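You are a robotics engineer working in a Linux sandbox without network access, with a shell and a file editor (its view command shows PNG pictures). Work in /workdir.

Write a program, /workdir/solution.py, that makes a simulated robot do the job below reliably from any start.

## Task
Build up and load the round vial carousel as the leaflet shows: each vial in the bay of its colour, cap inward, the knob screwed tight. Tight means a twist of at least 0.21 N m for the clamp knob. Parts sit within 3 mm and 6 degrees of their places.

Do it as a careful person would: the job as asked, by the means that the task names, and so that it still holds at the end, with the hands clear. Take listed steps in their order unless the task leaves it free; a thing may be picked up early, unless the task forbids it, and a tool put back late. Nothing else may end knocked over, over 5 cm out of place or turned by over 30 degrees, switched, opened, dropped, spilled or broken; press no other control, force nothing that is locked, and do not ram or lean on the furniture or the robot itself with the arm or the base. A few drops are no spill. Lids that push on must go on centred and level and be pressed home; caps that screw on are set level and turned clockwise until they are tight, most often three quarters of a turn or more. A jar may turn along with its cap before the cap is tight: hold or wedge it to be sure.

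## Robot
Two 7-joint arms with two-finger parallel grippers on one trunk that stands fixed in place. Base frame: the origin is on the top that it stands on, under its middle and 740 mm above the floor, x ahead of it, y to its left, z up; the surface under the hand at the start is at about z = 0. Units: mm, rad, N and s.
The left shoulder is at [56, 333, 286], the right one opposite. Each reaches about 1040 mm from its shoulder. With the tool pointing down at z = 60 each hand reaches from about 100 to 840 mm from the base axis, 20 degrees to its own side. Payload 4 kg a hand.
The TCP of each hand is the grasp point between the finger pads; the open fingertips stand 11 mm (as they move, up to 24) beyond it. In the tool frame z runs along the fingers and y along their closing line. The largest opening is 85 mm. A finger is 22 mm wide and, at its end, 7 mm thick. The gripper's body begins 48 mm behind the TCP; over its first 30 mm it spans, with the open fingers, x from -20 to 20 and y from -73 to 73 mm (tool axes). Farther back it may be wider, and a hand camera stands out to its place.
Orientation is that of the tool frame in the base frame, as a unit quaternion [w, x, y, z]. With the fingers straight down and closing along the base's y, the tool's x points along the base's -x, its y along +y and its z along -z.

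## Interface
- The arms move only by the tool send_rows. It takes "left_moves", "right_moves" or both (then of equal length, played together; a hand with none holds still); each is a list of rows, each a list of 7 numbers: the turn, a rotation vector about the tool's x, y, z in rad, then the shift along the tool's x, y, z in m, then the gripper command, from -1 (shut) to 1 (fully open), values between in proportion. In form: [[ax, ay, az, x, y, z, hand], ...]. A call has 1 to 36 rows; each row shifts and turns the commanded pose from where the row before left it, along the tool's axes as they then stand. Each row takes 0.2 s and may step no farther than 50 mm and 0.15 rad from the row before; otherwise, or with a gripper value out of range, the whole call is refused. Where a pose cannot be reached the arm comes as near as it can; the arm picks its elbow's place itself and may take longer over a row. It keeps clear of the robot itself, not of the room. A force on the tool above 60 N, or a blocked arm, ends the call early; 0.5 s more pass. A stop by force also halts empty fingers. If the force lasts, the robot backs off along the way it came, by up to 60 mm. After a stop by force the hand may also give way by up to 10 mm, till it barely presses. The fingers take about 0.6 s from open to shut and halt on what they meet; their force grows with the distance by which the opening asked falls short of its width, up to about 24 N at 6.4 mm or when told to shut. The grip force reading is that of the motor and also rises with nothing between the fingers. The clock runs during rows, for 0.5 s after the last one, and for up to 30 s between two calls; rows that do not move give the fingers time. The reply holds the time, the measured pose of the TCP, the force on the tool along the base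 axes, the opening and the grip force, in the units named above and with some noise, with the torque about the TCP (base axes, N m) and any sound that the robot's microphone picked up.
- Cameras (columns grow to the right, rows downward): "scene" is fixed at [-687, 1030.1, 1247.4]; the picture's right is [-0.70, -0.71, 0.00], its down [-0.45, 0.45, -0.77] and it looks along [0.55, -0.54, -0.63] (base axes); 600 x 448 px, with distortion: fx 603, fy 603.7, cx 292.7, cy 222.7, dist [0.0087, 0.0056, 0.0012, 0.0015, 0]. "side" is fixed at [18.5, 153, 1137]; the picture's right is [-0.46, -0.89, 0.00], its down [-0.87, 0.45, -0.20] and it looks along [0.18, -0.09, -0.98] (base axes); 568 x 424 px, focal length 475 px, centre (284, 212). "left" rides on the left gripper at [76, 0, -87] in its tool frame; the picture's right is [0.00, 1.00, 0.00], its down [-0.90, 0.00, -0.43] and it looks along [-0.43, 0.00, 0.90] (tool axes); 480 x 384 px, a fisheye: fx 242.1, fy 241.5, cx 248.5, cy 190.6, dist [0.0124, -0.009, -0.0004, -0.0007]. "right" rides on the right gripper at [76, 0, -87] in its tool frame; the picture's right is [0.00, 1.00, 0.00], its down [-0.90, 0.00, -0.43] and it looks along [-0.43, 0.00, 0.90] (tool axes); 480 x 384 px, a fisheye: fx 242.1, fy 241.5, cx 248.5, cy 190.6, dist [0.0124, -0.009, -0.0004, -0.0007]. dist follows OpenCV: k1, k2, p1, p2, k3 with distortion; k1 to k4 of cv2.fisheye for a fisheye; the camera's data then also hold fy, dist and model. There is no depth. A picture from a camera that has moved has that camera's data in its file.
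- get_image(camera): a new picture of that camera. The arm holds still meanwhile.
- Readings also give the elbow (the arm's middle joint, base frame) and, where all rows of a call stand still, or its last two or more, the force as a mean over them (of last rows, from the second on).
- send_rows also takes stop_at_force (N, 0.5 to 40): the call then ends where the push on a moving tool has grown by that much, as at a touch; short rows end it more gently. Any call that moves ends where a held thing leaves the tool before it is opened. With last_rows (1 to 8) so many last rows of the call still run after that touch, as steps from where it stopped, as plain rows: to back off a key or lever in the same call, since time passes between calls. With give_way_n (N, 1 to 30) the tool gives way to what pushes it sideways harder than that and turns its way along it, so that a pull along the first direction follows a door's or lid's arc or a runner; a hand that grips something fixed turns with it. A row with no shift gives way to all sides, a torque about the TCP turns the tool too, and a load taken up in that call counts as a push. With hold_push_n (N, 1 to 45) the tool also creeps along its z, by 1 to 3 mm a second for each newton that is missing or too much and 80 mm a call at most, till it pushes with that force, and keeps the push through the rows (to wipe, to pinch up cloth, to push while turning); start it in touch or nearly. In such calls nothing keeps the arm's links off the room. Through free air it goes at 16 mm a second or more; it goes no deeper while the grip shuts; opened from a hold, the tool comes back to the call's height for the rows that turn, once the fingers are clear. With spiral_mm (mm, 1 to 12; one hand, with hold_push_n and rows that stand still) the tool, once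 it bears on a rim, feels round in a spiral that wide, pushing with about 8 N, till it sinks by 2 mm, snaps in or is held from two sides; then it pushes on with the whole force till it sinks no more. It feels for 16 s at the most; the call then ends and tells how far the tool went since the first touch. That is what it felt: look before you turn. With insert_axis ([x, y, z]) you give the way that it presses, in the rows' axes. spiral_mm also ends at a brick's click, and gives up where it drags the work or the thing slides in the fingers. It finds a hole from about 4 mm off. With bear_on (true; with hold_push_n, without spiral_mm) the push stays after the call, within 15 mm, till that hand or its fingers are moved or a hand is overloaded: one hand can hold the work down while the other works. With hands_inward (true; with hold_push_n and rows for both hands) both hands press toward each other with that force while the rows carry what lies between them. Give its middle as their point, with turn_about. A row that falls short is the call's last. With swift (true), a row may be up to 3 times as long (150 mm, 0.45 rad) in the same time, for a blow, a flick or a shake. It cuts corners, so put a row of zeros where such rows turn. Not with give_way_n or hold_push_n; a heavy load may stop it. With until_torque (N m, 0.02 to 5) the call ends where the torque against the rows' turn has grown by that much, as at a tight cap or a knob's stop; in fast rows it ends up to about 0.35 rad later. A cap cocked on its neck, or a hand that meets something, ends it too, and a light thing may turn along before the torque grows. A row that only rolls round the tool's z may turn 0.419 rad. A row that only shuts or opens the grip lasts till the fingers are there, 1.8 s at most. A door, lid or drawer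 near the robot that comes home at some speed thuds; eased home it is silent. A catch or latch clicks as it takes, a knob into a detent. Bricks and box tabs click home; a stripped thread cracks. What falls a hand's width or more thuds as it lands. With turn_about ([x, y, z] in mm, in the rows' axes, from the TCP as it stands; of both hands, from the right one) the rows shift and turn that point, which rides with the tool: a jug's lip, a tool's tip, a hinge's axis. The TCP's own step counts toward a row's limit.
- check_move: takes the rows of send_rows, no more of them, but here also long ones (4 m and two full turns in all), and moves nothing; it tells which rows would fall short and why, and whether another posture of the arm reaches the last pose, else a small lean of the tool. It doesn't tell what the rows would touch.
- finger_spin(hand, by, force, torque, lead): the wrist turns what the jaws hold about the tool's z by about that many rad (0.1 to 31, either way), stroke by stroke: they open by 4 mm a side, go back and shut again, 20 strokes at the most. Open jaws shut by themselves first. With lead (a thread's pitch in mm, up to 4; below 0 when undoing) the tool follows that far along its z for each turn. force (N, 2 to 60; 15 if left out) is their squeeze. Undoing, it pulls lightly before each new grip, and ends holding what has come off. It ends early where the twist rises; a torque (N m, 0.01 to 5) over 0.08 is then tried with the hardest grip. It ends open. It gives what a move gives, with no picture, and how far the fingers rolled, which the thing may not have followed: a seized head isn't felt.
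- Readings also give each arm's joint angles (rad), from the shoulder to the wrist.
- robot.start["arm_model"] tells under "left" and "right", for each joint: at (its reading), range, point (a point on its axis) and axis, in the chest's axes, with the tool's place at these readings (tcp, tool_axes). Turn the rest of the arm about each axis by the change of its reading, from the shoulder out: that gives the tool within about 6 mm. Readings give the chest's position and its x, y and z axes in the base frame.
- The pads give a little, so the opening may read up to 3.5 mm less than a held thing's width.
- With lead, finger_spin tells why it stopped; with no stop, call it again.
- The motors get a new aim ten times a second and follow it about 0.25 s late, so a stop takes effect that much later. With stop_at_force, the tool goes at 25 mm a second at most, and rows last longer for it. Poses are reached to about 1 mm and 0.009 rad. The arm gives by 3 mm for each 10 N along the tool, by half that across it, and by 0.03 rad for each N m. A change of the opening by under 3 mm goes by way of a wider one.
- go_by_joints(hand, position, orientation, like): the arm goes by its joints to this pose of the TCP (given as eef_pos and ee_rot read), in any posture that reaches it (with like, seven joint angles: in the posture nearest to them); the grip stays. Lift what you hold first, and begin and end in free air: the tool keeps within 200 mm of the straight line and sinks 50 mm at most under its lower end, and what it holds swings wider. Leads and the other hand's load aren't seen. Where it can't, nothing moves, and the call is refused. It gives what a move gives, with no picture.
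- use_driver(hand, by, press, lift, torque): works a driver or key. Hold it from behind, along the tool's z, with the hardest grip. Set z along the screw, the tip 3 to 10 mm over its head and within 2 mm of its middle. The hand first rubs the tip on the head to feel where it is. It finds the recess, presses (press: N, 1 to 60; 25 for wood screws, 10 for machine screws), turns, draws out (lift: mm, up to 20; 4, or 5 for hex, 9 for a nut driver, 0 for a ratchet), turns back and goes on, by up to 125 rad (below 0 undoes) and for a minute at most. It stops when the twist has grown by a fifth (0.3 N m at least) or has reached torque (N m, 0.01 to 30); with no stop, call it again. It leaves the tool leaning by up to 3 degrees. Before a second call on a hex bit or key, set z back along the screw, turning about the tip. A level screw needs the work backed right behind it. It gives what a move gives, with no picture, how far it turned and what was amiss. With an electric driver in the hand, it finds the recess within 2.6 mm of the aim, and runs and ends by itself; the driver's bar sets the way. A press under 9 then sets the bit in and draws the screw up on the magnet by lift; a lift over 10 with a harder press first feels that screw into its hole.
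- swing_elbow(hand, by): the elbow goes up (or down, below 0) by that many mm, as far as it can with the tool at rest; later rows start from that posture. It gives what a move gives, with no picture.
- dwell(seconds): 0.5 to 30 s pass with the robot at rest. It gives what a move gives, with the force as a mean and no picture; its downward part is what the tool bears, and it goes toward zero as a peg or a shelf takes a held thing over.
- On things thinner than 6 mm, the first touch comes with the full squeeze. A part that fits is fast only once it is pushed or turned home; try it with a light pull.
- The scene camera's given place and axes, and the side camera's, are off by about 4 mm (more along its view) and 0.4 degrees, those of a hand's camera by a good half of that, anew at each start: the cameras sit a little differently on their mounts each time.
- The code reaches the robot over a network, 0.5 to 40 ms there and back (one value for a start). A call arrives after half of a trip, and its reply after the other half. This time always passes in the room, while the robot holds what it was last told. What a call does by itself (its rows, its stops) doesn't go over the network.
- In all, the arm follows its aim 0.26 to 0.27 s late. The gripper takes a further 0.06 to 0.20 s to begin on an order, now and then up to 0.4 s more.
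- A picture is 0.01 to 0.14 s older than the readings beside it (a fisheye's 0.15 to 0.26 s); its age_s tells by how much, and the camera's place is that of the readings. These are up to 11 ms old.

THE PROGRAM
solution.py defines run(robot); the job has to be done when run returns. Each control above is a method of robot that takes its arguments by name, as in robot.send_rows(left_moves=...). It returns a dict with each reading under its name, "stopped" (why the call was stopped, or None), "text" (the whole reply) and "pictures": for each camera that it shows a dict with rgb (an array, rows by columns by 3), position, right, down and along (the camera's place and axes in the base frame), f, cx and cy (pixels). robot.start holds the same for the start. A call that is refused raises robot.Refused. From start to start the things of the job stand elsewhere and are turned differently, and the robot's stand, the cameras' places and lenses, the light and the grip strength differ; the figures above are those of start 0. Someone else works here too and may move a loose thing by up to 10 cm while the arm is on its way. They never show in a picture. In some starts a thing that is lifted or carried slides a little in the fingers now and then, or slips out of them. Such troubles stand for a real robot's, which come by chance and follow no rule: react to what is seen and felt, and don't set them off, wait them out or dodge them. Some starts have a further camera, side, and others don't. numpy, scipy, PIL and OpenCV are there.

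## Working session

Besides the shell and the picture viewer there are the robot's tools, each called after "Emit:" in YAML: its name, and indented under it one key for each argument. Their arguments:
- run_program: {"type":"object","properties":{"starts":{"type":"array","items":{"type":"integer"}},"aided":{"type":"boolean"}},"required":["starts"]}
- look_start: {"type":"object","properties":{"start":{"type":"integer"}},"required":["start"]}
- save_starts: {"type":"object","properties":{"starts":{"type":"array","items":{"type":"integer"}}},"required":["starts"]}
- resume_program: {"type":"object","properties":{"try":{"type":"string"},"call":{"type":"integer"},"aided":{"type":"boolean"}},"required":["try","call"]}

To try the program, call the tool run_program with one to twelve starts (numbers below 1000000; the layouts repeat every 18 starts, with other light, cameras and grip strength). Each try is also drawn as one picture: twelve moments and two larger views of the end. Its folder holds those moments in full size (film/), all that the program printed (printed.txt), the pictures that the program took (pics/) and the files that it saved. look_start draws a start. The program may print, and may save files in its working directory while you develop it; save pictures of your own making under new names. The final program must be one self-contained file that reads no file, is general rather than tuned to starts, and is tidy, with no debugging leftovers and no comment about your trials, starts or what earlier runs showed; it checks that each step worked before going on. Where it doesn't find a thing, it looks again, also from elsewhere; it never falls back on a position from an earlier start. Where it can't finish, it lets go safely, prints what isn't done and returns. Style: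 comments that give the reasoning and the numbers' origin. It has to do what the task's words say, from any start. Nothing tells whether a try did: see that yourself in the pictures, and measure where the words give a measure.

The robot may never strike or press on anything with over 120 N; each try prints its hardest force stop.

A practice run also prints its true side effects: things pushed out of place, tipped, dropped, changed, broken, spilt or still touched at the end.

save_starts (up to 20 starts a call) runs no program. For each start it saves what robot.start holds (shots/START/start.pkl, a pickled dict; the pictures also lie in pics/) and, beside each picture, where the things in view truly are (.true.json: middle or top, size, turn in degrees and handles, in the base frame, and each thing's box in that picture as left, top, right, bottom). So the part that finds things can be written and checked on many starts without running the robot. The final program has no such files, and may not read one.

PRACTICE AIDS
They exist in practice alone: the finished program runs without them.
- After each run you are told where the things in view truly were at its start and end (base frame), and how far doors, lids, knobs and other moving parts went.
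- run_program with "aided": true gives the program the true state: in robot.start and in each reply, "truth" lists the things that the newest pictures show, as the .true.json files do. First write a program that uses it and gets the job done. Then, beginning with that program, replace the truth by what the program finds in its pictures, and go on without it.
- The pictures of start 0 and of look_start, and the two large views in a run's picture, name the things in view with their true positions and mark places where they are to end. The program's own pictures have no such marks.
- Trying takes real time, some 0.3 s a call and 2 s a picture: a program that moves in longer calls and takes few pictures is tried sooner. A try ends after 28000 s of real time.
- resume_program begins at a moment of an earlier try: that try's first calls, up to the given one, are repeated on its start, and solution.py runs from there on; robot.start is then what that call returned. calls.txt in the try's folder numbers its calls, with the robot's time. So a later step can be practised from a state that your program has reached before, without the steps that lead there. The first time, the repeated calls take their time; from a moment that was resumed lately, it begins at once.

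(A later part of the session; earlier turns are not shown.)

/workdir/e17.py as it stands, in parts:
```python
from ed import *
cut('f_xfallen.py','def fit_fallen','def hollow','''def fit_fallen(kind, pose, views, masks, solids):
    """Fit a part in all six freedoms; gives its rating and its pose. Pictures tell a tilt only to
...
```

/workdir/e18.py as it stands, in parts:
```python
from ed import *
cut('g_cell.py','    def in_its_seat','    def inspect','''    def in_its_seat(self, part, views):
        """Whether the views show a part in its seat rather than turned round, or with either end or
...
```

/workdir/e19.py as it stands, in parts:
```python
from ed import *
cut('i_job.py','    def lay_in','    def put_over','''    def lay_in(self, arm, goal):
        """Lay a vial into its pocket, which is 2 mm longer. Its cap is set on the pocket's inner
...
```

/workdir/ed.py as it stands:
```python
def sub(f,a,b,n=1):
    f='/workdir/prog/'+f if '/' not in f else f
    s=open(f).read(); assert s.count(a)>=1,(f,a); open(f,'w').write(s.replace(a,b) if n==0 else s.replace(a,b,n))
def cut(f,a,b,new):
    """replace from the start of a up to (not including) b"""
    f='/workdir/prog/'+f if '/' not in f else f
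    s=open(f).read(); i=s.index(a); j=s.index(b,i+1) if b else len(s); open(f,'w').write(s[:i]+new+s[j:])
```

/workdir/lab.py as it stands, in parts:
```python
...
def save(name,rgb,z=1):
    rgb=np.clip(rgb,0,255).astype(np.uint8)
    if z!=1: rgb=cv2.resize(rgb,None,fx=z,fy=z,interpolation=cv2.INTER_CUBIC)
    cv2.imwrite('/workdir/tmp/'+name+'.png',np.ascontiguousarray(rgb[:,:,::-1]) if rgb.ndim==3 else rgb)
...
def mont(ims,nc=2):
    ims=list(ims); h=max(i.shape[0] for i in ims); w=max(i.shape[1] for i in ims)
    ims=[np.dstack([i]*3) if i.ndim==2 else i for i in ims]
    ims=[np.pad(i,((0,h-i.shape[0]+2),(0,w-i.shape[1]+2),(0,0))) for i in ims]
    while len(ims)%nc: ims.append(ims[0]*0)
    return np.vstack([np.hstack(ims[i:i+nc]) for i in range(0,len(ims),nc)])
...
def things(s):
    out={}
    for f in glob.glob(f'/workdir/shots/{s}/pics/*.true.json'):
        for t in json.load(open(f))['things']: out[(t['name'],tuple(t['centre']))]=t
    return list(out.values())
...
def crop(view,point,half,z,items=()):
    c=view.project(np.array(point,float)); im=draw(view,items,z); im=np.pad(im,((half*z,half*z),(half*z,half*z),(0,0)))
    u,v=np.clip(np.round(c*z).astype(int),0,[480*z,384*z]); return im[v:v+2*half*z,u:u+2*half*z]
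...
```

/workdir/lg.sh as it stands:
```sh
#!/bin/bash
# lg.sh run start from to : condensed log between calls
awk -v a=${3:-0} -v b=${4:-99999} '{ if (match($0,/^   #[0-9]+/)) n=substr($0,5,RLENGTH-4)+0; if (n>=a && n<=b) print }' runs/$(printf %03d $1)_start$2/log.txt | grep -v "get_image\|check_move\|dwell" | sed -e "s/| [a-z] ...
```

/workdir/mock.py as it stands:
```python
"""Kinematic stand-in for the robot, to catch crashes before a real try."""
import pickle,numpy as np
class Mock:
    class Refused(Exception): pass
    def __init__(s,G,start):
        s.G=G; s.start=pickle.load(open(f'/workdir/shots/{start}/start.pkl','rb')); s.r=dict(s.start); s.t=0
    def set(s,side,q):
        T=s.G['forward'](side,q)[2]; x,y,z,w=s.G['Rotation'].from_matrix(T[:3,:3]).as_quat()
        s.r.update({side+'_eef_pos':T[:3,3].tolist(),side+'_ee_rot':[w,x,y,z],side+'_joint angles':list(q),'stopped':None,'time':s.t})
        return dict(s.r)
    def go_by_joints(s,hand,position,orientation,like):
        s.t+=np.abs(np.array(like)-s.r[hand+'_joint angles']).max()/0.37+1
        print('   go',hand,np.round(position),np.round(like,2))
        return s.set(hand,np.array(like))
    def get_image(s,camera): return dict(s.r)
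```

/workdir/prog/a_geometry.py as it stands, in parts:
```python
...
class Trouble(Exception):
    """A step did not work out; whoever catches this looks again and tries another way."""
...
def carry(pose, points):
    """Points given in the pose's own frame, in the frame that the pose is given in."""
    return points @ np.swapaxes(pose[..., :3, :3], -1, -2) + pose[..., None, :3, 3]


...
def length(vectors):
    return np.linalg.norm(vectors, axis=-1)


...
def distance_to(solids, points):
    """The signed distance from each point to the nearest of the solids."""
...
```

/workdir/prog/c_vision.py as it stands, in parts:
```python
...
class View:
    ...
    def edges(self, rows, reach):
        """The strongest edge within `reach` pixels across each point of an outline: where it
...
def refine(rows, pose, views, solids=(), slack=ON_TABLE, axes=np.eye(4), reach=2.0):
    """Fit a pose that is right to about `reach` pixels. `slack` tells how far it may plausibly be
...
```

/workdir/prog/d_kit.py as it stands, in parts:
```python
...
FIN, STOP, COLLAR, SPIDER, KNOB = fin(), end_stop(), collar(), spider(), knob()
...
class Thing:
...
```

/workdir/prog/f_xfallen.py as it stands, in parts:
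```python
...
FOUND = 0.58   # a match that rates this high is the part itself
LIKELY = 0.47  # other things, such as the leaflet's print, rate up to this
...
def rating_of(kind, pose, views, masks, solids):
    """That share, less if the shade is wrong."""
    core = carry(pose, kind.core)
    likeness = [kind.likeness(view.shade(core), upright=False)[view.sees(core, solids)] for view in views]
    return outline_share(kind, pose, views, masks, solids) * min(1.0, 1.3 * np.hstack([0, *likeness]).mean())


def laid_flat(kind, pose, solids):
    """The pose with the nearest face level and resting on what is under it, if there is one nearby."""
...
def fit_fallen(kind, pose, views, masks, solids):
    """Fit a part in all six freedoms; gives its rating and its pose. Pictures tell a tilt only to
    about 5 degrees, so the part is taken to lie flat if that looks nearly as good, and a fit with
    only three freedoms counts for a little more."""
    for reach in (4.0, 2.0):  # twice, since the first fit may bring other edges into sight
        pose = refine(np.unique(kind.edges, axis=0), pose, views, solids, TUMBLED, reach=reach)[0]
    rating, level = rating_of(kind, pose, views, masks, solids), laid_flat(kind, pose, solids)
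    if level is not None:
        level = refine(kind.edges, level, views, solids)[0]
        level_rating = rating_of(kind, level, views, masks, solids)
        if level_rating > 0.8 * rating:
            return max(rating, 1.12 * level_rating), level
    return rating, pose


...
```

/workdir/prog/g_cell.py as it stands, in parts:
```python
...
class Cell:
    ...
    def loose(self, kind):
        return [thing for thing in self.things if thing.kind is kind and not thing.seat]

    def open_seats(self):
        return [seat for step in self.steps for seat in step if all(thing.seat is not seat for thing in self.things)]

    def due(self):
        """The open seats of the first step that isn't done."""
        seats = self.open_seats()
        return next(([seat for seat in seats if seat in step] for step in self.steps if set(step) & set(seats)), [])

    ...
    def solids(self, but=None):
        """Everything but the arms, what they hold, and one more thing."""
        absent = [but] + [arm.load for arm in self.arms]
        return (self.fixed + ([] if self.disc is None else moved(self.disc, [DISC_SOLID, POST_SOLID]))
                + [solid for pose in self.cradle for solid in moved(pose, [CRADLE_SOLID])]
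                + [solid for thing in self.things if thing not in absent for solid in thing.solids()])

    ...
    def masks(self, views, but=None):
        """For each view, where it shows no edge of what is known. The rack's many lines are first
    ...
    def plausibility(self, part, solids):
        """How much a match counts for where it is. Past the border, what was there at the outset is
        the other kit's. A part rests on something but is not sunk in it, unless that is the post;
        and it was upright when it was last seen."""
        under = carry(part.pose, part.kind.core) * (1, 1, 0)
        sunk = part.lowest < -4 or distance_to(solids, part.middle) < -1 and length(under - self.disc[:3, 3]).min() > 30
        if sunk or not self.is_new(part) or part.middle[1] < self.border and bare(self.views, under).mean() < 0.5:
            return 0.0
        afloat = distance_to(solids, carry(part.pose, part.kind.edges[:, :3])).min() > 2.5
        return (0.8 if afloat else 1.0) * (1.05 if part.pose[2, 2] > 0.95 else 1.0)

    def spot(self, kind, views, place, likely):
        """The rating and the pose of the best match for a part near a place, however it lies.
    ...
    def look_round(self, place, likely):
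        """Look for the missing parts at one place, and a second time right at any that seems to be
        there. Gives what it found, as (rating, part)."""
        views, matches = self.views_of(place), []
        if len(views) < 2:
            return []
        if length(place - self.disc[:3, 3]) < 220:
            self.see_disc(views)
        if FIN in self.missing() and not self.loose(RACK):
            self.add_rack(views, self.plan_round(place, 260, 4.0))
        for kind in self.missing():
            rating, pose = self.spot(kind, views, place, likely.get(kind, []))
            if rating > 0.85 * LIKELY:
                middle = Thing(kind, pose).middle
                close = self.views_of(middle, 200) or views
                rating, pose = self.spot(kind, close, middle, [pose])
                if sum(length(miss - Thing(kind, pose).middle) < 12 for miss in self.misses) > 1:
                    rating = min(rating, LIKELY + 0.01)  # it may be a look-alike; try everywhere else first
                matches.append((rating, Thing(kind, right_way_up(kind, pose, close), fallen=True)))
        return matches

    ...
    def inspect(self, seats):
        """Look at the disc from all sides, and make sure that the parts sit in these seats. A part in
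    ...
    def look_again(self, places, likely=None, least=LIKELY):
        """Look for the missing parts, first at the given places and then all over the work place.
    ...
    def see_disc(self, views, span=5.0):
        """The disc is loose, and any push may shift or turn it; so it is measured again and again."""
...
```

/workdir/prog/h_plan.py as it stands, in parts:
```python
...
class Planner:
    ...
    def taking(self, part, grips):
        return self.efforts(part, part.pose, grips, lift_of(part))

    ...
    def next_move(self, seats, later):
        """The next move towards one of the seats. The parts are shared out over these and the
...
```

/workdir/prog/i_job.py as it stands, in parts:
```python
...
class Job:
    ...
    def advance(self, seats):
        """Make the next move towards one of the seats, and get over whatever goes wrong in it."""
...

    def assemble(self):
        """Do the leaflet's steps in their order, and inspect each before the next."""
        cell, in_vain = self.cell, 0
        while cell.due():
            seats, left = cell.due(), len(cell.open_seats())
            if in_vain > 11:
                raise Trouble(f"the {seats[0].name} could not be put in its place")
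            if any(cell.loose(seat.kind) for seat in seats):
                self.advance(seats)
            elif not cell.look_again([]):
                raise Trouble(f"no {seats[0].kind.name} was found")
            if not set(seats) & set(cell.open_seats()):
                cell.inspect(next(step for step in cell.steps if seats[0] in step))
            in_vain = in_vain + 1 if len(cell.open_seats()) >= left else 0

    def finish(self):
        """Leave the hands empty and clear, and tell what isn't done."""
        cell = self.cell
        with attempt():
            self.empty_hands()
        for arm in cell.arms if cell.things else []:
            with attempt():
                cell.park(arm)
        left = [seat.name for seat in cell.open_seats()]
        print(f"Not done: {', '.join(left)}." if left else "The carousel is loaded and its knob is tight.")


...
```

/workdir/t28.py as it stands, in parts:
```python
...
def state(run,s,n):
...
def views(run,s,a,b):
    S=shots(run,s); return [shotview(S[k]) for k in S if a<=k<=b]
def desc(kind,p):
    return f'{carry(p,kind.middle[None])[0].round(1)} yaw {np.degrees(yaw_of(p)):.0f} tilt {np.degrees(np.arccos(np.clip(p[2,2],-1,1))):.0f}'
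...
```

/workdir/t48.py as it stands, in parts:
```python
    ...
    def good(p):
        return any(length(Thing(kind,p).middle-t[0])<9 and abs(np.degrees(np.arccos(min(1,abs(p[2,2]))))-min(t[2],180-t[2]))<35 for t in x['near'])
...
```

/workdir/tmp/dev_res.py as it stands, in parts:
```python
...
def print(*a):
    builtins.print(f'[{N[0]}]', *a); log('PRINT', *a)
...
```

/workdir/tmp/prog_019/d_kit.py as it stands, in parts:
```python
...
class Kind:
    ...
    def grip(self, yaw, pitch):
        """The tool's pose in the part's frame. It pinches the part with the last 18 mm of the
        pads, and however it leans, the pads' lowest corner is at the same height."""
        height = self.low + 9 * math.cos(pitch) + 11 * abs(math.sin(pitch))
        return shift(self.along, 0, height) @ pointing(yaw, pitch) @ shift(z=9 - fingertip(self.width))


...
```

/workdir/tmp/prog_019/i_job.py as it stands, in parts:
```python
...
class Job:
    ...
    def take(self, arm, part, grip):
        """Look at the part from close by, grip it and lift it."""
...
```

```bash
cd /workdir; grep -E "STATE|PRINT|FALLEN" runs/028_start2005/log.txt | tr -s ' ' | cut -c1-260 | tail -42; cat tmp/other.txt; cat tmp/far.txt
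```

```text
STATE 45 t85 Move(fin[437.5 456.3 5. -89.9] left G(w3 [ 2. 0. 37.1] z[ 0. 0. -1.]) cost 0.4 -> fin at the purple bay)
STATE 82 t176 Move(fin[471.5 456.1 5. -89.9] left G(w3 [ 2. 0. 37.1] z[ 0. 0. -1.]) cost 0.0 -> fin at the purple bay)
STATE 137 t270 Move(fin[403.4 456.8 5. -90.5] left G(w3 [ 2. 0. 37.1] z[ 0. 0. -1.]) cost 0.5 -> fin at the orange bay)
STATE 211 t397 Move(fin[369.6 456.9 5. -90.4] left G(w3 [ 2. 0. 37.1] z[ 0. 0. -1.]) cost 0.4 -> fin at the orange bay)
STATE 259 t488 Move(fin[335.4 456.1 5. -90.2] left G(w3 [ 2. 0. 37.1] z[ 0. 0. -1.]) cost 0.4 -> fin at the teal bay)
STATE 296 t554 Move(fin[301.3 456.1 5. -90.1] left G(w3 [-1. 0. 38.8] z[ 0.2 0. -1. ]) cost 0.9 -> fin at the teal bay)
STATE 334 t622 Move(fin[267.3 456.2 5. -90. ] left G(w3 [-1. 0. 38.8] z[ 0.2 0. -1. ]) cost 1.1 -> fin at the pink bay)
STATE 371 t683 Move(fin[233.4 455.9 5. -89.8] left G(w3 [-3.9 0. 39.5] z[ 0.4 0. -0.9]) cost 0.8 -> fin at the pink bay)
PRINT Trouble: the left arm did not arrive: stopped (left hand): the held thing left the tool; the commanded pose is now the measured one
FALLEN fin[ 247.1 359.3 -0.6 -120.1]~87 middle [261.8 350.7 0.4] truth ('bay fin', [261.0, 351.0, 2.0], -120.0, 90)
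PRINT Trouble: the fin seems to lie where no hand can take it
FALLEN fin[ 247.2 359.1 -0.3 -120.4]~87 middle [261.9 350.5 0.5] truth ('bay fin', [261.0, 351.0, 2.0], -120.0, 90)
PRINT Trouble: the fin seems to lie where no hand can take it
FALLEN fin[524.6 308.6 5.6 94.1]~13 middle [528.6 308.7 22.1] truth ('bay fin', [451.0, 194.0, 38.0], -2.0, 0)
PRINT Trouble: the fin seems to lie where no hand can take it
FALLEN fin[553.1 284.6 51. -94.4]~144 middle [543.9 288.2 37.2] truth ('bay fin', [451.0, 194.0, 38.0], -2.0, 0)
STATE 938 t2639 Move(fin[553.1 284.6 51. -94.4]~144 right G(w72 [ 0. 14.6 11. ] z[-0. -1. -0.] shallow) >> left G(w3 [-1. 0. 38.8] z[ 0.2 0. -1. ]) at [ 297.3 -11.8 128. -171.4]~45 cost 0.0 -> fin at the pink bay)
PRINT Trouble: the fin was not caught by the fingers
FALLEN fin[551.7 281.5 55.9 -92.6]~153 middle [545.1 285.7 40.8] truth ('bay fin', [451.0, 194.0, 38.0], -2.0, 0)
STATE 1236 t3602 Move(fin[551.7 281.5 55.9 -92.6]~153 left G(w72 [ 0. 12.6 3.7] z[-0. -0.9 0.5] shallow) >> right G(w3 [ 2. 0. 37.1] z[ 0. 0. -1.]) at [395.9 14.7 132.5 0. ]~64 cost 0.0 -> fin at the pink bay)
PRINT Trouble: the fin was not caught by the fingers
FALLEN fin[554.5 245.8 47.5 47.3]~110 middle [552. 261.5 41.6] truth ('bay fin', [451.0, 194.0, 38.0], -2.0, 0)
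PRINT Trouble: the fin seems to lie where no hand can take it
FALLEN fin[ 247.3 359.1 -0.2 -121. ]~87 middle [261.9 350.4 0.8] truth ('bay fin', [261.0, 351.0, 2.0], -120.0, 90)
PRINT Trouble: the fin seems to lie where no hand can take it
FALLEN fin[583.7 215.1 84.2 -87. ]~120 middle [569. 214.4 75.7] truth ('bay fin', [451.0, 194.0, 38.0], -2.0, 0)
STATE 2031 t6191 Move(fin[583.7 215.1 84.2 -87. ]~120 right G(w72 [ 0. 14.6 11. ] z[-0. -1. 0.] shallow) >> left G(w3 [-1. 0. 38.8] z[ 0.2 0. -1. ]) at [ 297.3 -11.8 128.1 -171.4]~45 cost 0.0 -> fin at the pink bay)
PRINT Trouble: the fin was not caught by the fingers
FALLEN fin[ 247.3 359.1 -0.5 -120.8]~87 middle [261.9 350.4 0.4] truth ('bay fin', [261.0, 351.0, 2.0], -120.0, 90)
PRINT Trouble: the fin seems to lie where no hand can take it
FALLEN fin[ 247.2 359.1 -0.4 -120.5]~87 middle [261.8 350.5 0.5] truth ('bay fin', [261.0, 351.0, 2.0], -120.0, 90)
PRINT Trouble: the fin seems to lie where no hand can take it
FALLEN fin[ 247.1 359.1 -0.4 -120.3]~87 middle [261.8 350.5 0.6] truth ('bay fin', [261.0, 351.0, 2.0], -120.0, 90)
PRINT Trouble: the fin seems to lie where no hand can take it
FALLEN fin[ 247.1 359.2 -0.4 -120.3]~87 middle [261.8 350.6 0.4] truth ('bay fin', [261.0, 351.0, 2.0], -120.0, 90)
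PRINT Trouble: the fin at the pink bay could not be put in its place
PRINT Not done: fin at the pink bay, end stop at the purple bay, end stop at the teal bay, end stop at the pink bay, end stop at the orange bay, purple vial, teal vial, pink vial, orange vial, collar, spider, knob.
?    20/3 #733 knob 3v 0.78 [ 181.2 -378.7   11. ] yaw 21 tilt 0 err -1 cpu 5  was 0.75
?    20/3 #745 knob 3vc 0.83 [ 181.4 -378.6   11. ] yaw 25 tilt 0 err -1 cpu 6  was 0.92
?    20/3 #766 knob 3v 0.88 [ 181.2 -378.5   11. ] yaw 48 tilt 0 err -1 cpu 6  was 0.99
?    20/3 #775 knob 3vc 0.78 [ 181.2 -378.5   11. ] yaw 25 tilt 0 err -1 cpu 6  was 0.90
?    20/3 #898 knob 4v 0.60 [434.4  37.6  37.6] yaw -122 tilt 39 err -1 cpu 4  was 0.64
?    20/3 #910 knob 4vc 0.57 [433.8  38.3  37.8] yaw -130 tilt 39 err -1 cpu 7  was 0.66
?    20/3 #1029 knob 4v 0.64 [352.6  59.7  62.9] yaw -2 tilt 1 err -1 cpu 5  was 0.61
?    20/3 #1041 knob 4vc 0.61 [352.6  60.   62.7] yaw 83 tilt 0 err -1 cpu 5  was 0.69
?    21/17 #572 collar 4v 0.90 [157.  194.8  10. ] yaw -25 tilt 0 err -1 cpu 6  was 0.91
?    21/17 #586 collar 4vc 0.83 [157.2 194.9  10. ] yaw 66 tilt 0 err -1 cpu 6  was 0.82
?    21/22 #709 spider 4v 0.76 [ 491.3 -200.2    8. ] yaw 123 tilt 0 err -1 cpu 9  was 0.76
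?    21/22 #721 spider 4vc 0.71 [ 491.3 -200.2    8. ] yaw -57 tilt 0 err -1 cpu 10  was 0.71
?    21/6 #776 knob 4v 0.83 [  26.3 -121.9   11. ] yaw 41 tilt 0 err -1 cpu 4  was 0.84
?    21/6 #792 knob 3vc 0.84 [  25.8 -121.8   11. ] yaw 30 tilt 0 err -1 cpu 3  was 0.84
?    21/7 #773 spider 4v 0.89 [ 463.2 -190.9    7.3] yaw 129 tilt 0 err -1 cpu 8  was 0.89
?    21/7 #789 spider 4vc 0.88 [ 463.4 -190.7    7.6] yaw 39 tilt 0 err -1 cpu 8  was 0.88
?    21/8 #650 collar 4v 0.96 [180.3 -61.2  10. ] yaw 103 tilt 0 err -1 cpu 8  was 0.96
?    21/8 #662 collar 4vc 0.79 [180.1 -61.2  10. ] yaw 13 tilt 0 err -1 cpu 10  was 0.79
18 cases
none 20/5 #228 fin 3v 0.48 [227.  388.3  12.5] yaw 179 tilt 127 err 466 cpu 12  was 0.40
none 20/5 #348 fin 4v 0.48 [ 438.5 -387.9   14.9] yaw -90 tilt 159 err 616 cpu 13  was 0.48
HIT  21/14 #306 fin 4v 0.65 [451.2  28.9  37.4] yaw 0 tilt 4 err 1 cpu 17  was 0.65
HIT  26/1004 #484 fin 4vc 0.65 [270.4 258.2   1.5] yaw -37 tilt 90 err 1 cpu 17  was 0.61
none 26/1004 #520 fin 4v 0.45 [521.7 253.3  21.3] yaw 94 tilt 3 err 253 cpu 20  was 0.61
none 26/1004 #556 fin 4v 0.41 [524.2 250.8  21. ] yaw 94 tilt 11 err 255 cpu 19  was 0.36
none 26/1004 #616 fin 4v 0.40 [533.5 120.2  22.2] yaw -86 tilt 169 err 299 cpu 18  was 0.42
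none 26/1029 #234 fin 4v 0.46 [541.  238.1  18.2] yaw 90 tilt 36 err 175 cpu 14  was 0.38
none 26/1029 #580 fin 4v 0.45 [535.5 233.4  21.4] yaw -90 tilt 15 err 171 cpu 34  was 0.41
none 26/1029 #666 fin 4vc 0.52 [ 364.2 -343.3   18.8] yaw 1 tilt 15 err 358 cpu 12  was 0.44
none 26/1029 #690 fin 4v 0.42 [ 116.4 -251.9   17. ] yaw -0 tilt 0 err 219 cpu 12  was 0.40
HIT  26/1029 #836 fin 4vc 0.78 [376.8 296.4   1.5] yaw 176 tilt 90 err 1 cpu 17  was 0.59
none 26/1029 #860 fin 4vc 0.42 [535.3 172.3  22. ] yaw -89 tilt 10 err 202 cpu 16  was 0.51
none 26/1029 #884 fin 4vc 0.44 [534.2 276.   21.9] yaw 90 tilt 10 err 160 cpu 23  was 0.49
none 26/1029 #944 fin 4v 0.40 [535.4  66.3  22.8] yaw -90 tilt 7 err 280 cpu 15  was 0.40
HIT  26/1029 #1004 fin 4v 0.78 [377.2 295.7   1.5] yaw 176 tilt 90 err 1 cpu 18  was 0.56
HIT  26/1029 #1052 fin 4v 0.78 [376.9 295.7   1.5] yaw 176 tilt 90 err 1 cpu 17  was 0.61
none 26/1051 #377 fin 4v 0.40 [529.5 335.8  20.8] yaw 94 tilt 24 err 452 cpu 16  was 0.56
none 26/1051 #449 fin 4vc 0.44 [530.8 309.7  20.7] yaw 94 tilt 22 err 437 cpu 14  was 0.43
HIT  27/1051 #277 fin 3v 0.65 [286.7 371.2   1.5] yaw -140 tilt 90 err 2 cpu 16  was 0.13
none 27/1051 #310 fin 4v 0.48 [541.9 251.9  25.5] yaw -89 tilt 131 err 284 cpu 13  was 0.42
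none 27/1051 #433 fin 4vc 0.41 [  69.7 -203.9   16.5] yaw -0 tilt 10 err 613 cpu 17  was 0.35
62 cases
```

```bash
cd /workdir && W=200 ./lg.sh 28 2005 376 460 | grep -v " go p"; cat v.py
```

```text
 #377 t692 {L3} p[233.3 474.3 77.6] F[0.2 0.4 1. ] T[0. 1. 0.] w16.8 g0.1
< locate fin [233.4 455.9 5. -89.8] = ([233.6 456.4 5. -90.1] 0.72)
> reach_in left G(w3 [-3.9 0. 39.5] z[ 0.4 0. -0.9]) [233.6 460.3 44.5 89.9]~157 25.41
 #380 t696 {L10, f6} p[233.5 460.1 44.3] F[-0.4 0.1 -0.3] T[-4. 2. -3.] w16.8 g0.1
 #381 t697 {L3} p[233.3 459.9 44.3] F[0.1 0.4 0.5] T[-2. 3. 0.] w2.7 g33.9
 #382 t698 {L3} p[233.1 460.3 56.9] F[-0.2 0. -0.1] T[1. 2. 1.] w2.7 g33.7
 #383 t700 {L5} p[233.7 460.2 105.1] F[ 0.7 -0.2 -1.7] T[ 0. 1. -1.] w2.7 g33.6
> fit left fin at the pink bay
PRINT Trouble: the left arm did not arrive: stopped the held thing left the tool
> recover the left arm did not arrive: stopped the held thing left the tool
> look_round [245.4 329.2 0. ] 
 see_disc True [352.3 162.4 0. -1.4]
< spot fin = (0.77 [ 247.6 359.1 1.5 -120.3]~90)
< spot fin = (0.61 [ 247.1 359.3 -0.6 -120.1]~87)
< look_round = ((0.61 fin[ 247.1 359.3 -0.6 -120.1]~87))
FALLEN fin[ 247.1 359.3 -0.6 -120.1]~87 middle [261.8 350.7 0.4] truth ('bay fin', [261.0, 351.0, 2.0], -120.0, 90)
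PRINT Trouble: the fin seems to lie where no hand can take it
> recover the fin seems to lie where no hand can take it
> look_round [261.8 350.7 0. ] 
 see_disc True [352.6 162.4 0. -1.4]
< spot fin = (0.66 [ 247.3 359.1 -1. -119.9]~85)
< spot fin = (0.62 [ 247.2 359.1 -0.3 -120.4]~87)
< look_round = ((0.62 fin[ 247.2 359.1 -0.3 -120.4]~87))
FALLEN fin[ 247.2 359.1 -0.3 -120.4]~87 middle [261.9 350.5 0.5] truth ('bay fin', [261.0, 351.0, 2.0], -120.0, 90)
PRINT Trouble: the fin seems to lie where no hand can take it
> recover the fin seems to lie where no hand can take it
> look_round [261.9 350.5 0. ] 
 see_disc True [352.6 162.4 0. -1.4]
< spot fin = (0.68 [ 247.1 359.1 1.5 -119. ]~90)
< spot fin = (0.61 [ 247.1 359.3 -0.2 -120. ]~87)
< look_round = ((0.48 fin[ 247.1 359.3 -0.2 -120. ]~87))
> look_round [352.6 262.4 0. ] 
import sys,glob,cv2,os,pickle,numpy as np
# v.py run start n1 n2 ... : montage of the pictures taken at those calls of the log
run,s=int(sys.argv[1]),sys.argv[2]; ims=[]; d=f'/workdir/runs/{run:03d}_start{s}'
F=sorted([f for f in glob.glob(d+'/pics/*.png') if not os.path.basename(f).startswith('000')],key=lambda f:int(os.path.basename(f).split('_')[0]))
Ns=[int(l.split()[0][1:]) for l in open(d+'/log.txt') if ' get_image ' in l]
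for n in sys.argv[3:]:
    k=int(np.argmin(np.abs(np.array(Ns)-int(n)))); im=cv2.imread(F[k])[:384,:480].copy(); cv2.putText(im,str(Ns[k]),(5,20),0,0.7,(0,255,255),2); ims.append(im)
nc=3 if len(ims)>4 else 2
while len(ims)%nc: ims.append(ims[0]*0)
cv2.imwrite('/workdir/tmp/a.png',np.vstack([np.hstack(ims[i:i+nc]) for i in range(0,len(ims),nc)]))
```

```bash
cd /workdir && export OMP_NUM_THREADS=1 OPENBLAS_NUM_THREADS=1; cat > t54.py <<'EOF'
from t28 import *
c=state(28,2005,386); P=Planner(c)
Va=views(28,2005,386,397); Vb=views(28,2005,398,409); print(len(Va),len(Vb))
S=c.solids()
for V in (Va,Vb):
    c.see_disc(V); M=c.masks(V)
    r,p=c.spot(FIN,V,np.array([261.,351,0]),[]); print(round(r,2),desc(FIN,p))
    lv=laid_flat(FIN,p,S); print(' level',desc(FIN,lv),rating_of(FIN,lv,V,M,S)); 
    for reach in (2.0,3.0):
        q=refine(FIN.edges,lv,V,S,reach=reach)[0]; print('  refined',desc(FIN,q),rating_of(FIN,q,V,M,S))
        q=refine(np.unique(FIN.edges,axis=0),lv,V,S,reach=reach)[0]; print('  refined u',desc(FIN,q),rating_of(FIN,q,V,M,S))
for pose in (p,lv):
    part=Thing(FIN,pose,fallen=True); c.things.append(part)
    T=P.taking(part,FIN.odd_grips); print(np.isfinite(T).sum(1))
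    t=time.time()
    try: m=P.next_move(c.due(),[]); print([(l.arm.side,l.grip.width,l.grip.shallow) for l in m.legs],time.time()-t)
    except Gone as g: print(g,time.time()-t)
    c.things.remove(part)
ims=[]
for v in Va+Vb:
    ims.append(crop(v,(261,351,1),70,3))
save('a',mont(ims,4))
EOF
python3 t54.py; grep -n "def crop" -A8 lab.py
```

```text
4 4
0.77 [262.2 350.6   1.5] yaw -120 tilt 90
 level [262.2 350.6   1.5] yaw -120 tilt 90 0.68345326
  refined [262.3 350.6   1.5] yaw -120 tilt 90 0.6810551
  refined u [262.3 350.6   1.5] yaw -120 tilt 90 0.67865705
  refined [262.3 350.6   1.5] yaw -120 tilt 90 0.67146283
  refined u [262.3 350.6   1.5] yaw -120 tilt 90 0.67146283
0.61 [261.8 350.7   0.4] yaw -120 tilt 87
 level [261.8 350.7   1.5] yaw -120 tilt 90 0.46875
  refined [261.6 350.8   1.5] yaw -120 tilt 90 0.46394232
  refined u [261.7 350.8   1.5] yaw -120 tilt 90 0.46634614
  refined [261.6 350.8   1.5] yaw -120 tilt 90 0.46394232
  refined u [261.9 350.6   1.5] yaw -121 tilt 90 0.5108434
[0 0]
the fin seems to lie where no hand can take it 0.409515380859375
[6 0]
[('right', 72, True), ('left', 3, False)] 0.5395369529724121
50:def crop(view,point,half,z,items=()):
51-    c=view.project(np.array(point,float)); im=draw(view,items,z); im=np.pad(im,((half*z,half*z),(half*z,half*z),(0,0)))
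52-    u,v=np.clip(np.round(c*z).astype(int),0,[480*z,384*z]); return im[v:v+2*half*z,u:u+2*half*z]
53-from mock import Mock
54-def stocked(s,fresh=False):
55-    """A cell as it is after the survey, on the kinematic stand-in."""
56-    V,disc,d=survey(s); m=Mock(globals(),s); m.start['pictures']=d['start']; c=Cell(m); c.orient(); c.disc=disc; c.border=disc[1,3]-385; c.views=V['right']+V['left']
57-    f=f'/workdir/tmp/stock{s}.pkl'; K={k.name:k for k in [FIN,STOP,COLLAR,SPIDER,KNOB,RACK,LEAFLET,*VIALS.values()]}
58-    if fresh or not os.path.exists(f):
```

View /workdir/tmp/a.png

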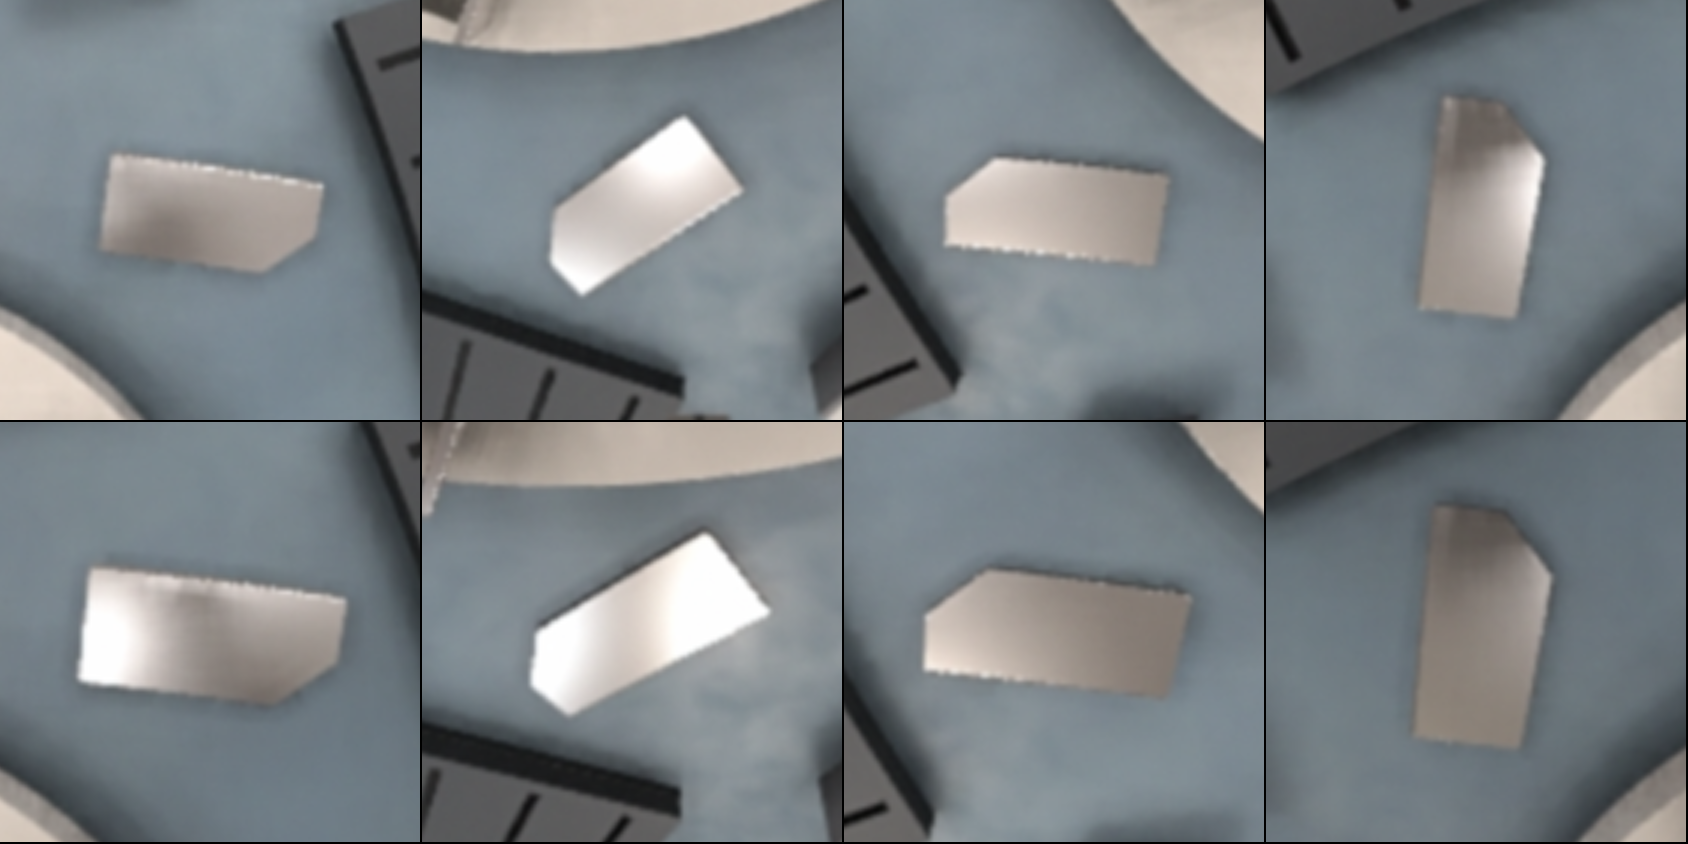

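```bash
cd /workdir && export OMP_NUM_THREADS=1 OPENBLAS_NUM_THREADS=1; cat > e20.py <<'EOF'
from ed import *
sub('f_xfallen.py','''    about 5 degrees, so the part is taken to lie flat if that looks nearly as good, and a fit with
    only three freedoms counts for a little more."""''','''    about 5 degrees, so the part is taken to lie flat if that moves no point of it by 4 mm, or looks
    nearly as good. A fit with only three freedoms counts for a little more."""''')
sub('f_xfallen.py','''        level = refine(kind.edges, level, views, solids)[0]
        level_rating = rating_of(kind, level, views, masks, solids)
        if level_rating > 0.8 * rating:
''','''        change = length(carry(level, kind.edges[:, :3]) - carry(pose, kind.edges[:, :3])).max()
        level = refine(kind.edges, level, views, solids)[0]
        level_rating = rating_of(kind, level, views, masks, solids)
        if change < 4 or level_rating > 0.8 * rating:
''')
sub('g_cell.py','''                if sum(length(miss - Thing(kind, pose).middle) < 12 for miss in self.misses) > 1:
                    rating = min(rating, LIKELY + 0.01)  # it may be a look-alike; try everywhere else first
''','''                if sum(length(miss - Thing(kind, pose).middle) < 12 for miss in self.misses) == 3:
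                    rating = min(rating, FOUND - 0.01)  # it may be a look-alike; try everywhere else first
''')
sub('g_cell.py','''        the other kit's. A part rests on something but is not sunk in it, unless that is the post;
        and it was upright when it was last seen."""''','''        the other kit's. A part rests on something, though not on the leaflet's steep face, but is
        not sunk in it, unless that is the post; and it was upright when it was last seen."""''')
sub('g_cell.py','''        afloat = distance_to(solids, carry(part.pose, part.kind.edges[:, :3])).min() > 2.5
        return (0.8 if afloat else 1.0) * (1.05 if part.pose[2, 2] > 0.95 else 1.0)
''','''        ground = [solid for solid in solids if solid[0][2, 2] > 0.99]
        afloat = distance_to(ground, carry(part.pose, part.kind.edges[:, :3])).min()
        return np.interp(afloat, (2, 3, 10), (1, 0.8, 0.6)) * (1.05 if part.pose[2, 2] > 0.95 else 1.0)
''')
cut('i_job.py','    def assemble','    def finish','''    def assemble(self):
        """Do the leaflet's steps in their order, and inspect each before the next. A part is given
        up after a dozen tries, or after the 40 minutes that three searches of the table take."""
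        cell, readings = self.cell, self.cell.arms[0].readings
        in_vain, since = 0, readings["time"]
        while cell.due():
            seats, left = cell.due(), len(cell.open_seats())
            if in_vain > 11 or readings["time"] > since + 2400:
                raise Trouble(f"the {seats[0].name} could not be put in its place")
            if any(cell.loose(seat.kind) for seat in seats):
                self.advance(seats)
            elif not cell.look_again([]):
                raise Trouble(f"no {seats[0].kind.name} was found")
            if not set(seats) & set(cell.open_seats()):
                cell.inspect(next(step for step in cell.steps if seats[0] in step))
            in_vain, since = (in_vain + 1, since) if len(cell.open_seats()) >= left else (0, readings["time"])

''')
EOF
python3 e20.py; cat drops.py | head -60; grep -E "PRINT|FALLEN" runs/028_start{1002,1004,1051,2000}/log.txt | tr -s ' ' | cut -c1-230
```

```text
from lab import *
import re,ast
KINDS={k.name:k for k in [FIN,STOP,COLLAR,SPIDER,KNOB,RACK,LEAFLET,*VIALS.values()]}
def cases019():
    out=[]
    for s in (5,6,7,14):
        d=f'/workdir/runs/019_start{s}'; S=shots(19,s); ST=pickle.load(open(d+'/states.pkl','rb')); n=0; last=None
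        for l in open(d+'/log.txt',errors='ignore'):
            if l.startswith('   #'): n=int(l.split()[0][1:])
            if l.startswith('STATE'): last=l; ns=int(l.split()[1])
            if l.startswith('DROP'):
                name=re.search(r'Move\(([a-z ]+)\[([^\]]*)\]',last); kind=KINDS[name[1]]; was=np.array(name[2].split(),float)
                st=ST[ns]; T=[Thing(KINDS[a],p,k) for a,p,k in st['things']]
                T=[t for t in T if not(t.kind is kind and length(t.pose[:3,3]-was[:3])<1)]
                ks=[k for k in S if k<=n][-3:]
                out.append(dict(s=s,n=n,kind=kind,things=T,disc=st['disc'],fixed=st['fixed'],views=[shotview(S[k]) for k in ks],truth=S[ks[-1]]['truth'],drop=ast.literal_eval(l[5:])))
    return out
if __name__=='__main__':
    C=cases019(); ims=[]
    for c in C:
        print(c['s'],c['n'],c['kind'].name,[v.eye for v in c['views']]); ims.append(c['views'][0].image)
    save('a',mont(ims,3)); print(C[0]['truth'][0])
runs/028_start1002/log.txt:PRINT Trouble: the end stop was not caught by the fingers
runs/028_start1002/log.txt:FALLEN end stop[184.7 451.5 -0. -87.3] middle [184.7 451.5 16.5] truth ('end stop', [184.0, 451.0, 17.0], -177.0, 0)
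runs/028_start1002/log.txt:PRINT Trouble: the end stop was not caught by the fingers
runs/028_start1002/log.txt:FALLEN end stop[184.5 451.6 -0. -86.9] middle [184.5 451.6 16.5] truth ('end stop', [184.0, 451.0, 17.0], -177.0, 0)
runs/028_start1002/log.txt:PRINT The carousel is loaded and its knob is tight.
runs/028_start1004/log.txt:PRINT Trouble: the left arm did not arrive: stopped (left hand): the held thing left the tool; the commanded pose is now the measured one
runs/028_start1004/log.txt:FALLEN fin[ 480.5 325.5 15.5 -116.6]~90 middle [465.3 333.1 15.5] truth ('bay fin', [465.0, 333.0, 16.0], -116.0, 90)
runs/028_start1004/log.txt:PRINT The carousel is loaded and its knob is tight.
runs/028_start1051/log.txt:PRINT Trouble: the left arm did not arrive: stopped (left hand): the held thing left the tool; the commanded pose is now the measured one
runs/028_start1051/log.txt:FALLEN fin[ 375.2 369.3 1.5 -171.6]~90 middle [372.7 386.1 1.5] truth ('bay fin', [372.0, 385.0, 2.0], -171.0, 90)
runs/028_start1051/log.txt:PRINT Trouble: the left arm did not arrive: stopped (left hand): the held thing left the tool; the commanded pose is now the measured one
runs/028_start1051/log.txt:FALLEN end stop[ 184.1 332.4 0. -136.7] middle [184.1 332.4 16.5] truth ('end stop', [183.0, 333.0, 17.0], 133.0, 0)
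runs/028_start1051/log.txt:PRINT Trouble: the knob has slipped
runs/028_start1051/log.txt:FALLEN knob[353.2 163.1 70.4 -1.1] middle [353.2 163. 81.4] truth ('purple cap vial', [444.0, 163.0, 39.0], -90.0, 90)
runs/028_start1051/log.txt:PRINT The carousel is loaded and its knob is tight.
runs/028_start2000/log.txt:PRINT Trouble: the left arm did not arrive: stopped (left hand): the held thing left the tool; the commanded pose is now the measured one
runs/028_start2000/log.txt:FALLEN fin[373.4 396.5 12.6 -88.2]~21 middle [373.9 390.3 28.4] truth ('bay fin', [374.0, 391.0, 29.0], -88.0, 21)
runs/028_start2000/log.txt:PRINT Trouble: the left arm did not arrive: stopped (left hand): the held thing left the tool; the commanded pose is now the measured one
runs/028_start2000/log.txt:FALLEN fin[ 305.9 371. 8.9 -101.9]~92 middle [322.6 367.6 8.4] truth ('bay fin', [323.0, 368.0, 9.0], -102.0, 93)
runs/028_start2000/log.txt:PRINT Trouble: go_by_joints was refused: it found no way there; nothing moved
runs/028_start2000/log.txt:PRINT The carousel is loaded and its knob is tight.
```

```bash
cd /workdir && W=190 ./lg.sh 28 1002 484 560 | grep -v " go p" | head -70; echo ======; W=220 ./lg.sh 28 1051 920 1002 | grep -v " go p" | head -70
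```

```text
 #484 t901 {L3} p[351.8 332.9 58.4] F[ 0. -0.5 0.4] T[ 3. -1. 3.] w20.0 g0.0
 #485 t903 {L5} p[351.6 334. 81. ] F[ 0.8 0.1 -0.5] T[ 2. -2. 0.] w20.2 g0.0
 #486 t904 {L3} p[351.1 333.1 125.4] F[0.3 0.1 0.1] T[ 2. -3. 0.] w20.2 g0.1
STATE 486 t904 Move(end stop[184.3 452.5 0. 92.7] left G(w12 [ 7.6 -0. 35.2] z[-0.5 0. -0.9]) cost 3.4 -> [362.8 147.9 0. 0. ])
> close_on left end stop[184.3 452.5 0. 92.7] G(w12 [ 7.6 -0. 35.2] z[-0.5 0. -0.9])
 #487 t910 {L3} p[351.1 333.1 125. ] F[-0.5 -0.3 0.4] T[ 1. -3. 1.] w18.5 g0.1
< locate end stop [184.3 452.5 0. 92.7] = ([184.3 452.2 0. 92.7] 0.66)
 #492 t916 {L3} p[183.6 480.5 69.3] F[-0.1 -0.3 -0.6] T[ 4. 0. -1.] w18.8 g0.0
< locate end stop [184.3 452.5 0. 92.7] = ([185.2 452.5 0. 94.6] 0.50)
> reach_in left G(w12 [ 7.6 -0. 35.2] z[-0.5 0. -0.9]) [184.6 460.1 35.2 94.6]~150 29.86
 #495 t919 {L11, f6} p[184.2 465.5 44.8] F[-1.5 -0.3 1.3] T[ 0. -1. 0.] w18.8 g0.0 | row 10 TOUCH
< reach_in = row 10 TOUCH
 #496 t920 {L3} p[184.2 465.5 44.8] F[-0.6 -0.1 0.6] T[ 2. -1. -3.] w18.8 g0.1
 #497 t922 {L6} p[180.2 500.8 105.9] F[-0.1 -0.3 -0.5] T[0. 3. 0.] w19.2 g0.0
PRINT Trouble: the end stop was not caught by the fingers
> recover the end stop was not caught by the fingers
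> look_round [184.3 452.5 0. ] 
 see_disc True [352.7 463. 0. 0.1]
< spot end stop = (0.83 [184.7 451.3 -0. 93. ])
< spot end stop = (0.79 [184.7 451.5 -0. -87.3])
< look_round = ((0.79 end stop[184.7 451.5 -0. -87.3]))
FALLEN end stop[184.7 451.5 -0. -87.3] middle [184.7 451.5 16.5] truth ('end stop', [184.0, 451.0, 17.0], -177.0, 0)
STATE 521 t1004 Move(end stop[184.7 451.5 -0. -87.3] left G(w12 [ 7.4 0. 35.2] z[ 0.5 0. -0.9]) cost 3.6 -> [362.7 148. 0. 90. ])
> close_on left end stop[184.7 451.5 -0. -87.3] G(w12 [ 7.4 0. 35.2] z[ 0.5 0. -0.9])
< locate end stop [184.7 451.5 -0. -87.3] = ([184.4 452.2 -0. -87.5] 0.63)
 #526 t1023 {L3} p[183.7 466.5 73.5] F[-0.2 -0.2 0.1] T[-2. 2. -3.] w19.0 g0.1
< locate end stop [184.7 451.5 -0. -87.3] = ([184.3 453. -0. -87.3] 0.51)
> reach_in left G(w12 [ 7.4 0. 35.2] z[ 0.5 0. -0.9]) [184.7 445.7 35.2 92.7]~150 33.70
 #529 t1026 {L12, f6} p[185. 451.4 46.2] F[-1.1 -0.2 0.4] T[-3. 5. -3.] w19.0 g0.1 | row 10 TOUCH
< reach_in = row 10 TOUCH
 #530 t1028 {L3} p[185. 451.7 46.1] F[-0.7 -0.8 -0.4] T[2. 4. 0.] w19.0 g0.1
 #531 t1029 {L6} p[182.7 486.9 107. ] F[ 0.9 -0.1 0.4] T[ 0. -2. -1.] w19.3 g0.1
PRINT Trouble: the end stop was not caught by the fingers
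> recover the end stop was not caught by the fingers
> look_round [184.7 451.5 0. ] 
 see_disc True [352.9 462.9 0. 0.1]
< spot end stop = (0.78 [184.7 451.5 -0. -86.9])
< spot end stop = (0.80 [184.5 451.6 -0. -86.9])
< look_round = ((0.80 end stop[184.5 451.6 -0. -86.9]))
FALLEN end stop[184.5 451.6 -0. -86.9] middle [184.5 451.6 16.5] truth ('end stop', [184.0, 451.0, 17.0], -177.0, 0)
STATE 555 t1111 Move(end stop[184.5 451.6 -0. -86.9] left G(w12 [-7.6 0. 35.2] z[ 0.5 0. -0.9]) cost 4.9 -> [362.9 147.9 0. 90. ])
> close_on left end stop[184.5 451.6 -0. -86.9] G(w12 [-7.6 0. 35.2] z[ 0.5 0. -0.9])
< locate end stop [184.5 451.6 -0. -86.9] = ([184.3 452.6 -0. -87.1] 0.59)
 #560 t1130 {L3} p[182.8 480.2 69.7] F[-0.1 0.3 0.7] T[ 1. 3. -2.] w18.8 g0.1
======
< locate knob [105. 181.1 0. 26.8] = ([103.5 181.2 0. 26. ] 0.59)
 #923 t1767 {R5} p[102.1 180.8 52. ] F[0.9 0.1 0.1] T[-1. 1. 0.] w45.3 g0.0
< locate knob [105. 181.1 0. 26.8] = ([103.2 181.5 0. 19.2] 0.64)
> reach_in right G(w31.5 [ 0. 0. 31.4] z[ 0. 0. -1.]) [ 103.2 181.5 31.4 -160.8]~180 11.29
 #926 t1770 {R6, f6} p[102.4 181.7 32. ] F[0. 0.9 1. ] T[-2. -2. 1.] w45.3 g0.1
 #927 t1772 {R3} p[102.4 181.7 32.1] F[-0.3 1. -0.3] T[3. 1. 2.] w32.3 g13.5
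 #928 t1773 {R3} p[102.4 181.7 32.2] F[-0.4 0.3 -0.2] T[ 1. -1. -1.] w32.3 g20.0
 #929 t1774 {R3} p[103.2 181.7 44.6] F[0. 0. 0.7] T[1. 1. 0.] w32.3 g19.5
 #930 t1776 {R5} p[102.9 182.3 98.8] F[ 0.1 -0.6 -0.4] T[ 0. -1. 1.] w32.3 g19.9
> fit right knob
 see_disc True [352.2 163.4 0. -0.4]
> lower right knob
 #934 t1780 {R1} p[351.5 163.7 123.9] F[ 0.3 -0.3 -0.3] T[0. 3. 1.] w31.0 g19.6
 #935 t1780 {R1, f5} p[350.9 163.1 120.5] F[-0.2 -0.6 0.4] T[-1. -1. 5.] w31.0 g19.7
 #936 t1782 {R13, f3.5} p[351.1 163. 118.3] F[-2.1 -4.7 11.4] T[55. 6. 6.] w20.5 g12.4 | row 7 TOUCH
 #937 t1783 {R6, push4.0} p[351.8 164.2 118.7] F[-0.6 0.2 0.6] T[ 0. 1. -4.] w0.0 g9.9 | row 3 the held thing left the tool
PRINT Trouble: the knob has slipped
> recover the knob has slipped
> look_round [351.9 164.1 0. ] 
 see_disc True [353.2 162.8 0. -0.4]
< spot knob = (0.65 [353.3 163.4 70.6 -0.9]~2)
< spot knob = (0.63 [353.2 163.1 70.4 -1.1])
< look_round = ((0.63 knob[353.2 163.1 70.4 -1.1]))
FALLEN knob[353.2 163.1 70.4 -1.1] middle [353.2 163. 81.4] truth ('purple cap vial', [444.0, 163.0, 39.0], -90.0, 90)
STATE 964 t1850 Move(knob[353.2 163.1 70.4 -1.1] left G(w31.5 [ 0. 0. 31.4] z[ 0. 0. -1.]) cost 0.0 -> knob)
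> close_on left knob[353.2 163.1 70.4 -1.1] G(w31.5 [ 0. 0. 31.4] z[ 0. 0. -1.])
 #965 t1856 {L3} p[347.3 150.3 195.2] F[-0.2 0.8 0.3] T[ 1. 3. -3.] w45.2 g0.1
< locate knob [353.2 163.1 70.4 -1.1] = ([353.5 163.1 70.4 -0.7] 0.67)
 #970 t1871 {L5} p[353.8 163.1 123.7] F[0.9 0.5 0.2] T[ 6. -3. 1.] w45.4 g0.2
< locate knob [353.2 163.1 70.4 -1.1] = ([353.4 163.4 70.4 -1.4] 0.63)
> reach_in left G(w31.5 [ 0. 0. 31.4] z[ 0. 0. -1.]) [353.4 163.2 101.8 178.6]~180 11.29
 #973 t1874 {L6, f6} p[353.9 162.8 101.5] F[0.8 0.5 0.2] T[ 0. -3. -3.] w45.5 g0.2
 #974 t1876 {L3} p[354. 162.7 101.6] F[ 0. -0.2 0.1] T[3. 0. 0.] w31.4 g12.0
 #975 t1877 {L3} p[354. 162.7 101.6] F[-0.7 0.4 0.5] T[ 0. -1. 1.] w31.4 g18.9
> screw_on left
 #976 t1878 {R3} p[ 207.9 -584.2 258.1] F[ 0.2 -0.6 0.2] T[ 3. 0. -3.] w0.0 g15.6
 #979 t1892 {R13, f4} p[414.2 37.5 56.3] F[0. 0. 0.6] T[0. 4. 2.] w0.0 g10.3 | row 13 TOUCH
 #980 t1894 {R6, push15, 'bear_on': True} p[414.5 37.6 56.1] F[-2.4 -2.7 13.3] T[0. 9. 4.] w0.0 g10.0 
 #981 t1955 finger_spin {'by': 25, 'force': 20, 'torque': 0.33, 'lead': 1.25} p[352. 162.8 98.9] F[-0.2 0.2 -0.3] T[ 2. -4. -1.] w47.8 g0.1 | fingers rolled: 13.963 | strokes: 5
 #982 t2015 finger_spin {'by': 25, 'force': 20, 'torque': 0.33, 'lead': 1.25} p[351.8 163.6 97.1] F[-0.7 -0.4 0.5] T[0. 1. 0.] w47.1 g0.0 | fingers rolled: 12.566 | strokes: 5
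 #983 t2082 finger_spin {'by': 25, 'force': 20, 'torque': 0.33, 'lead': 1.25} p[351.7 163. 95.4] F[0.2 0.5 0. ] T[-1. 3. 2.] w47.1 g0.1 | fingers rolled: 11.432 | strokes: 6 | stopped: the twist at the wrist rose to the 
 #984 t2084 {R6} p[414.8 37.4 94.2] F[ 0.5 -1.1 0.6] T[-4. 0. 1.] w0.0 g15.7
> let_go left
 #985 t2086 {L3} p[351.7 163. 95.2] F[0.1 0.8 0.2] T[ 1. 3. -2.] w40.7 g0.1
 #986 t2087 {L5} p[351.4 163.2 120.2] F[0.3 0.2 0.9] T[ 1. -2. 0.] w40.7 g0.1
 #987 t2088 {L3} p[352.1 163.6 164.9] F[0. 0.6 0. ] T[-1. 0. 1.] w40.7 g0.1
> inspect (knob)
 see_disc True [352.7 163.2 0. 0.3]
 INSPECT knob [352.8 164. 63.2 0.4]~2 0.53
PRINT The carousel is loaded and its knob is tight.
```

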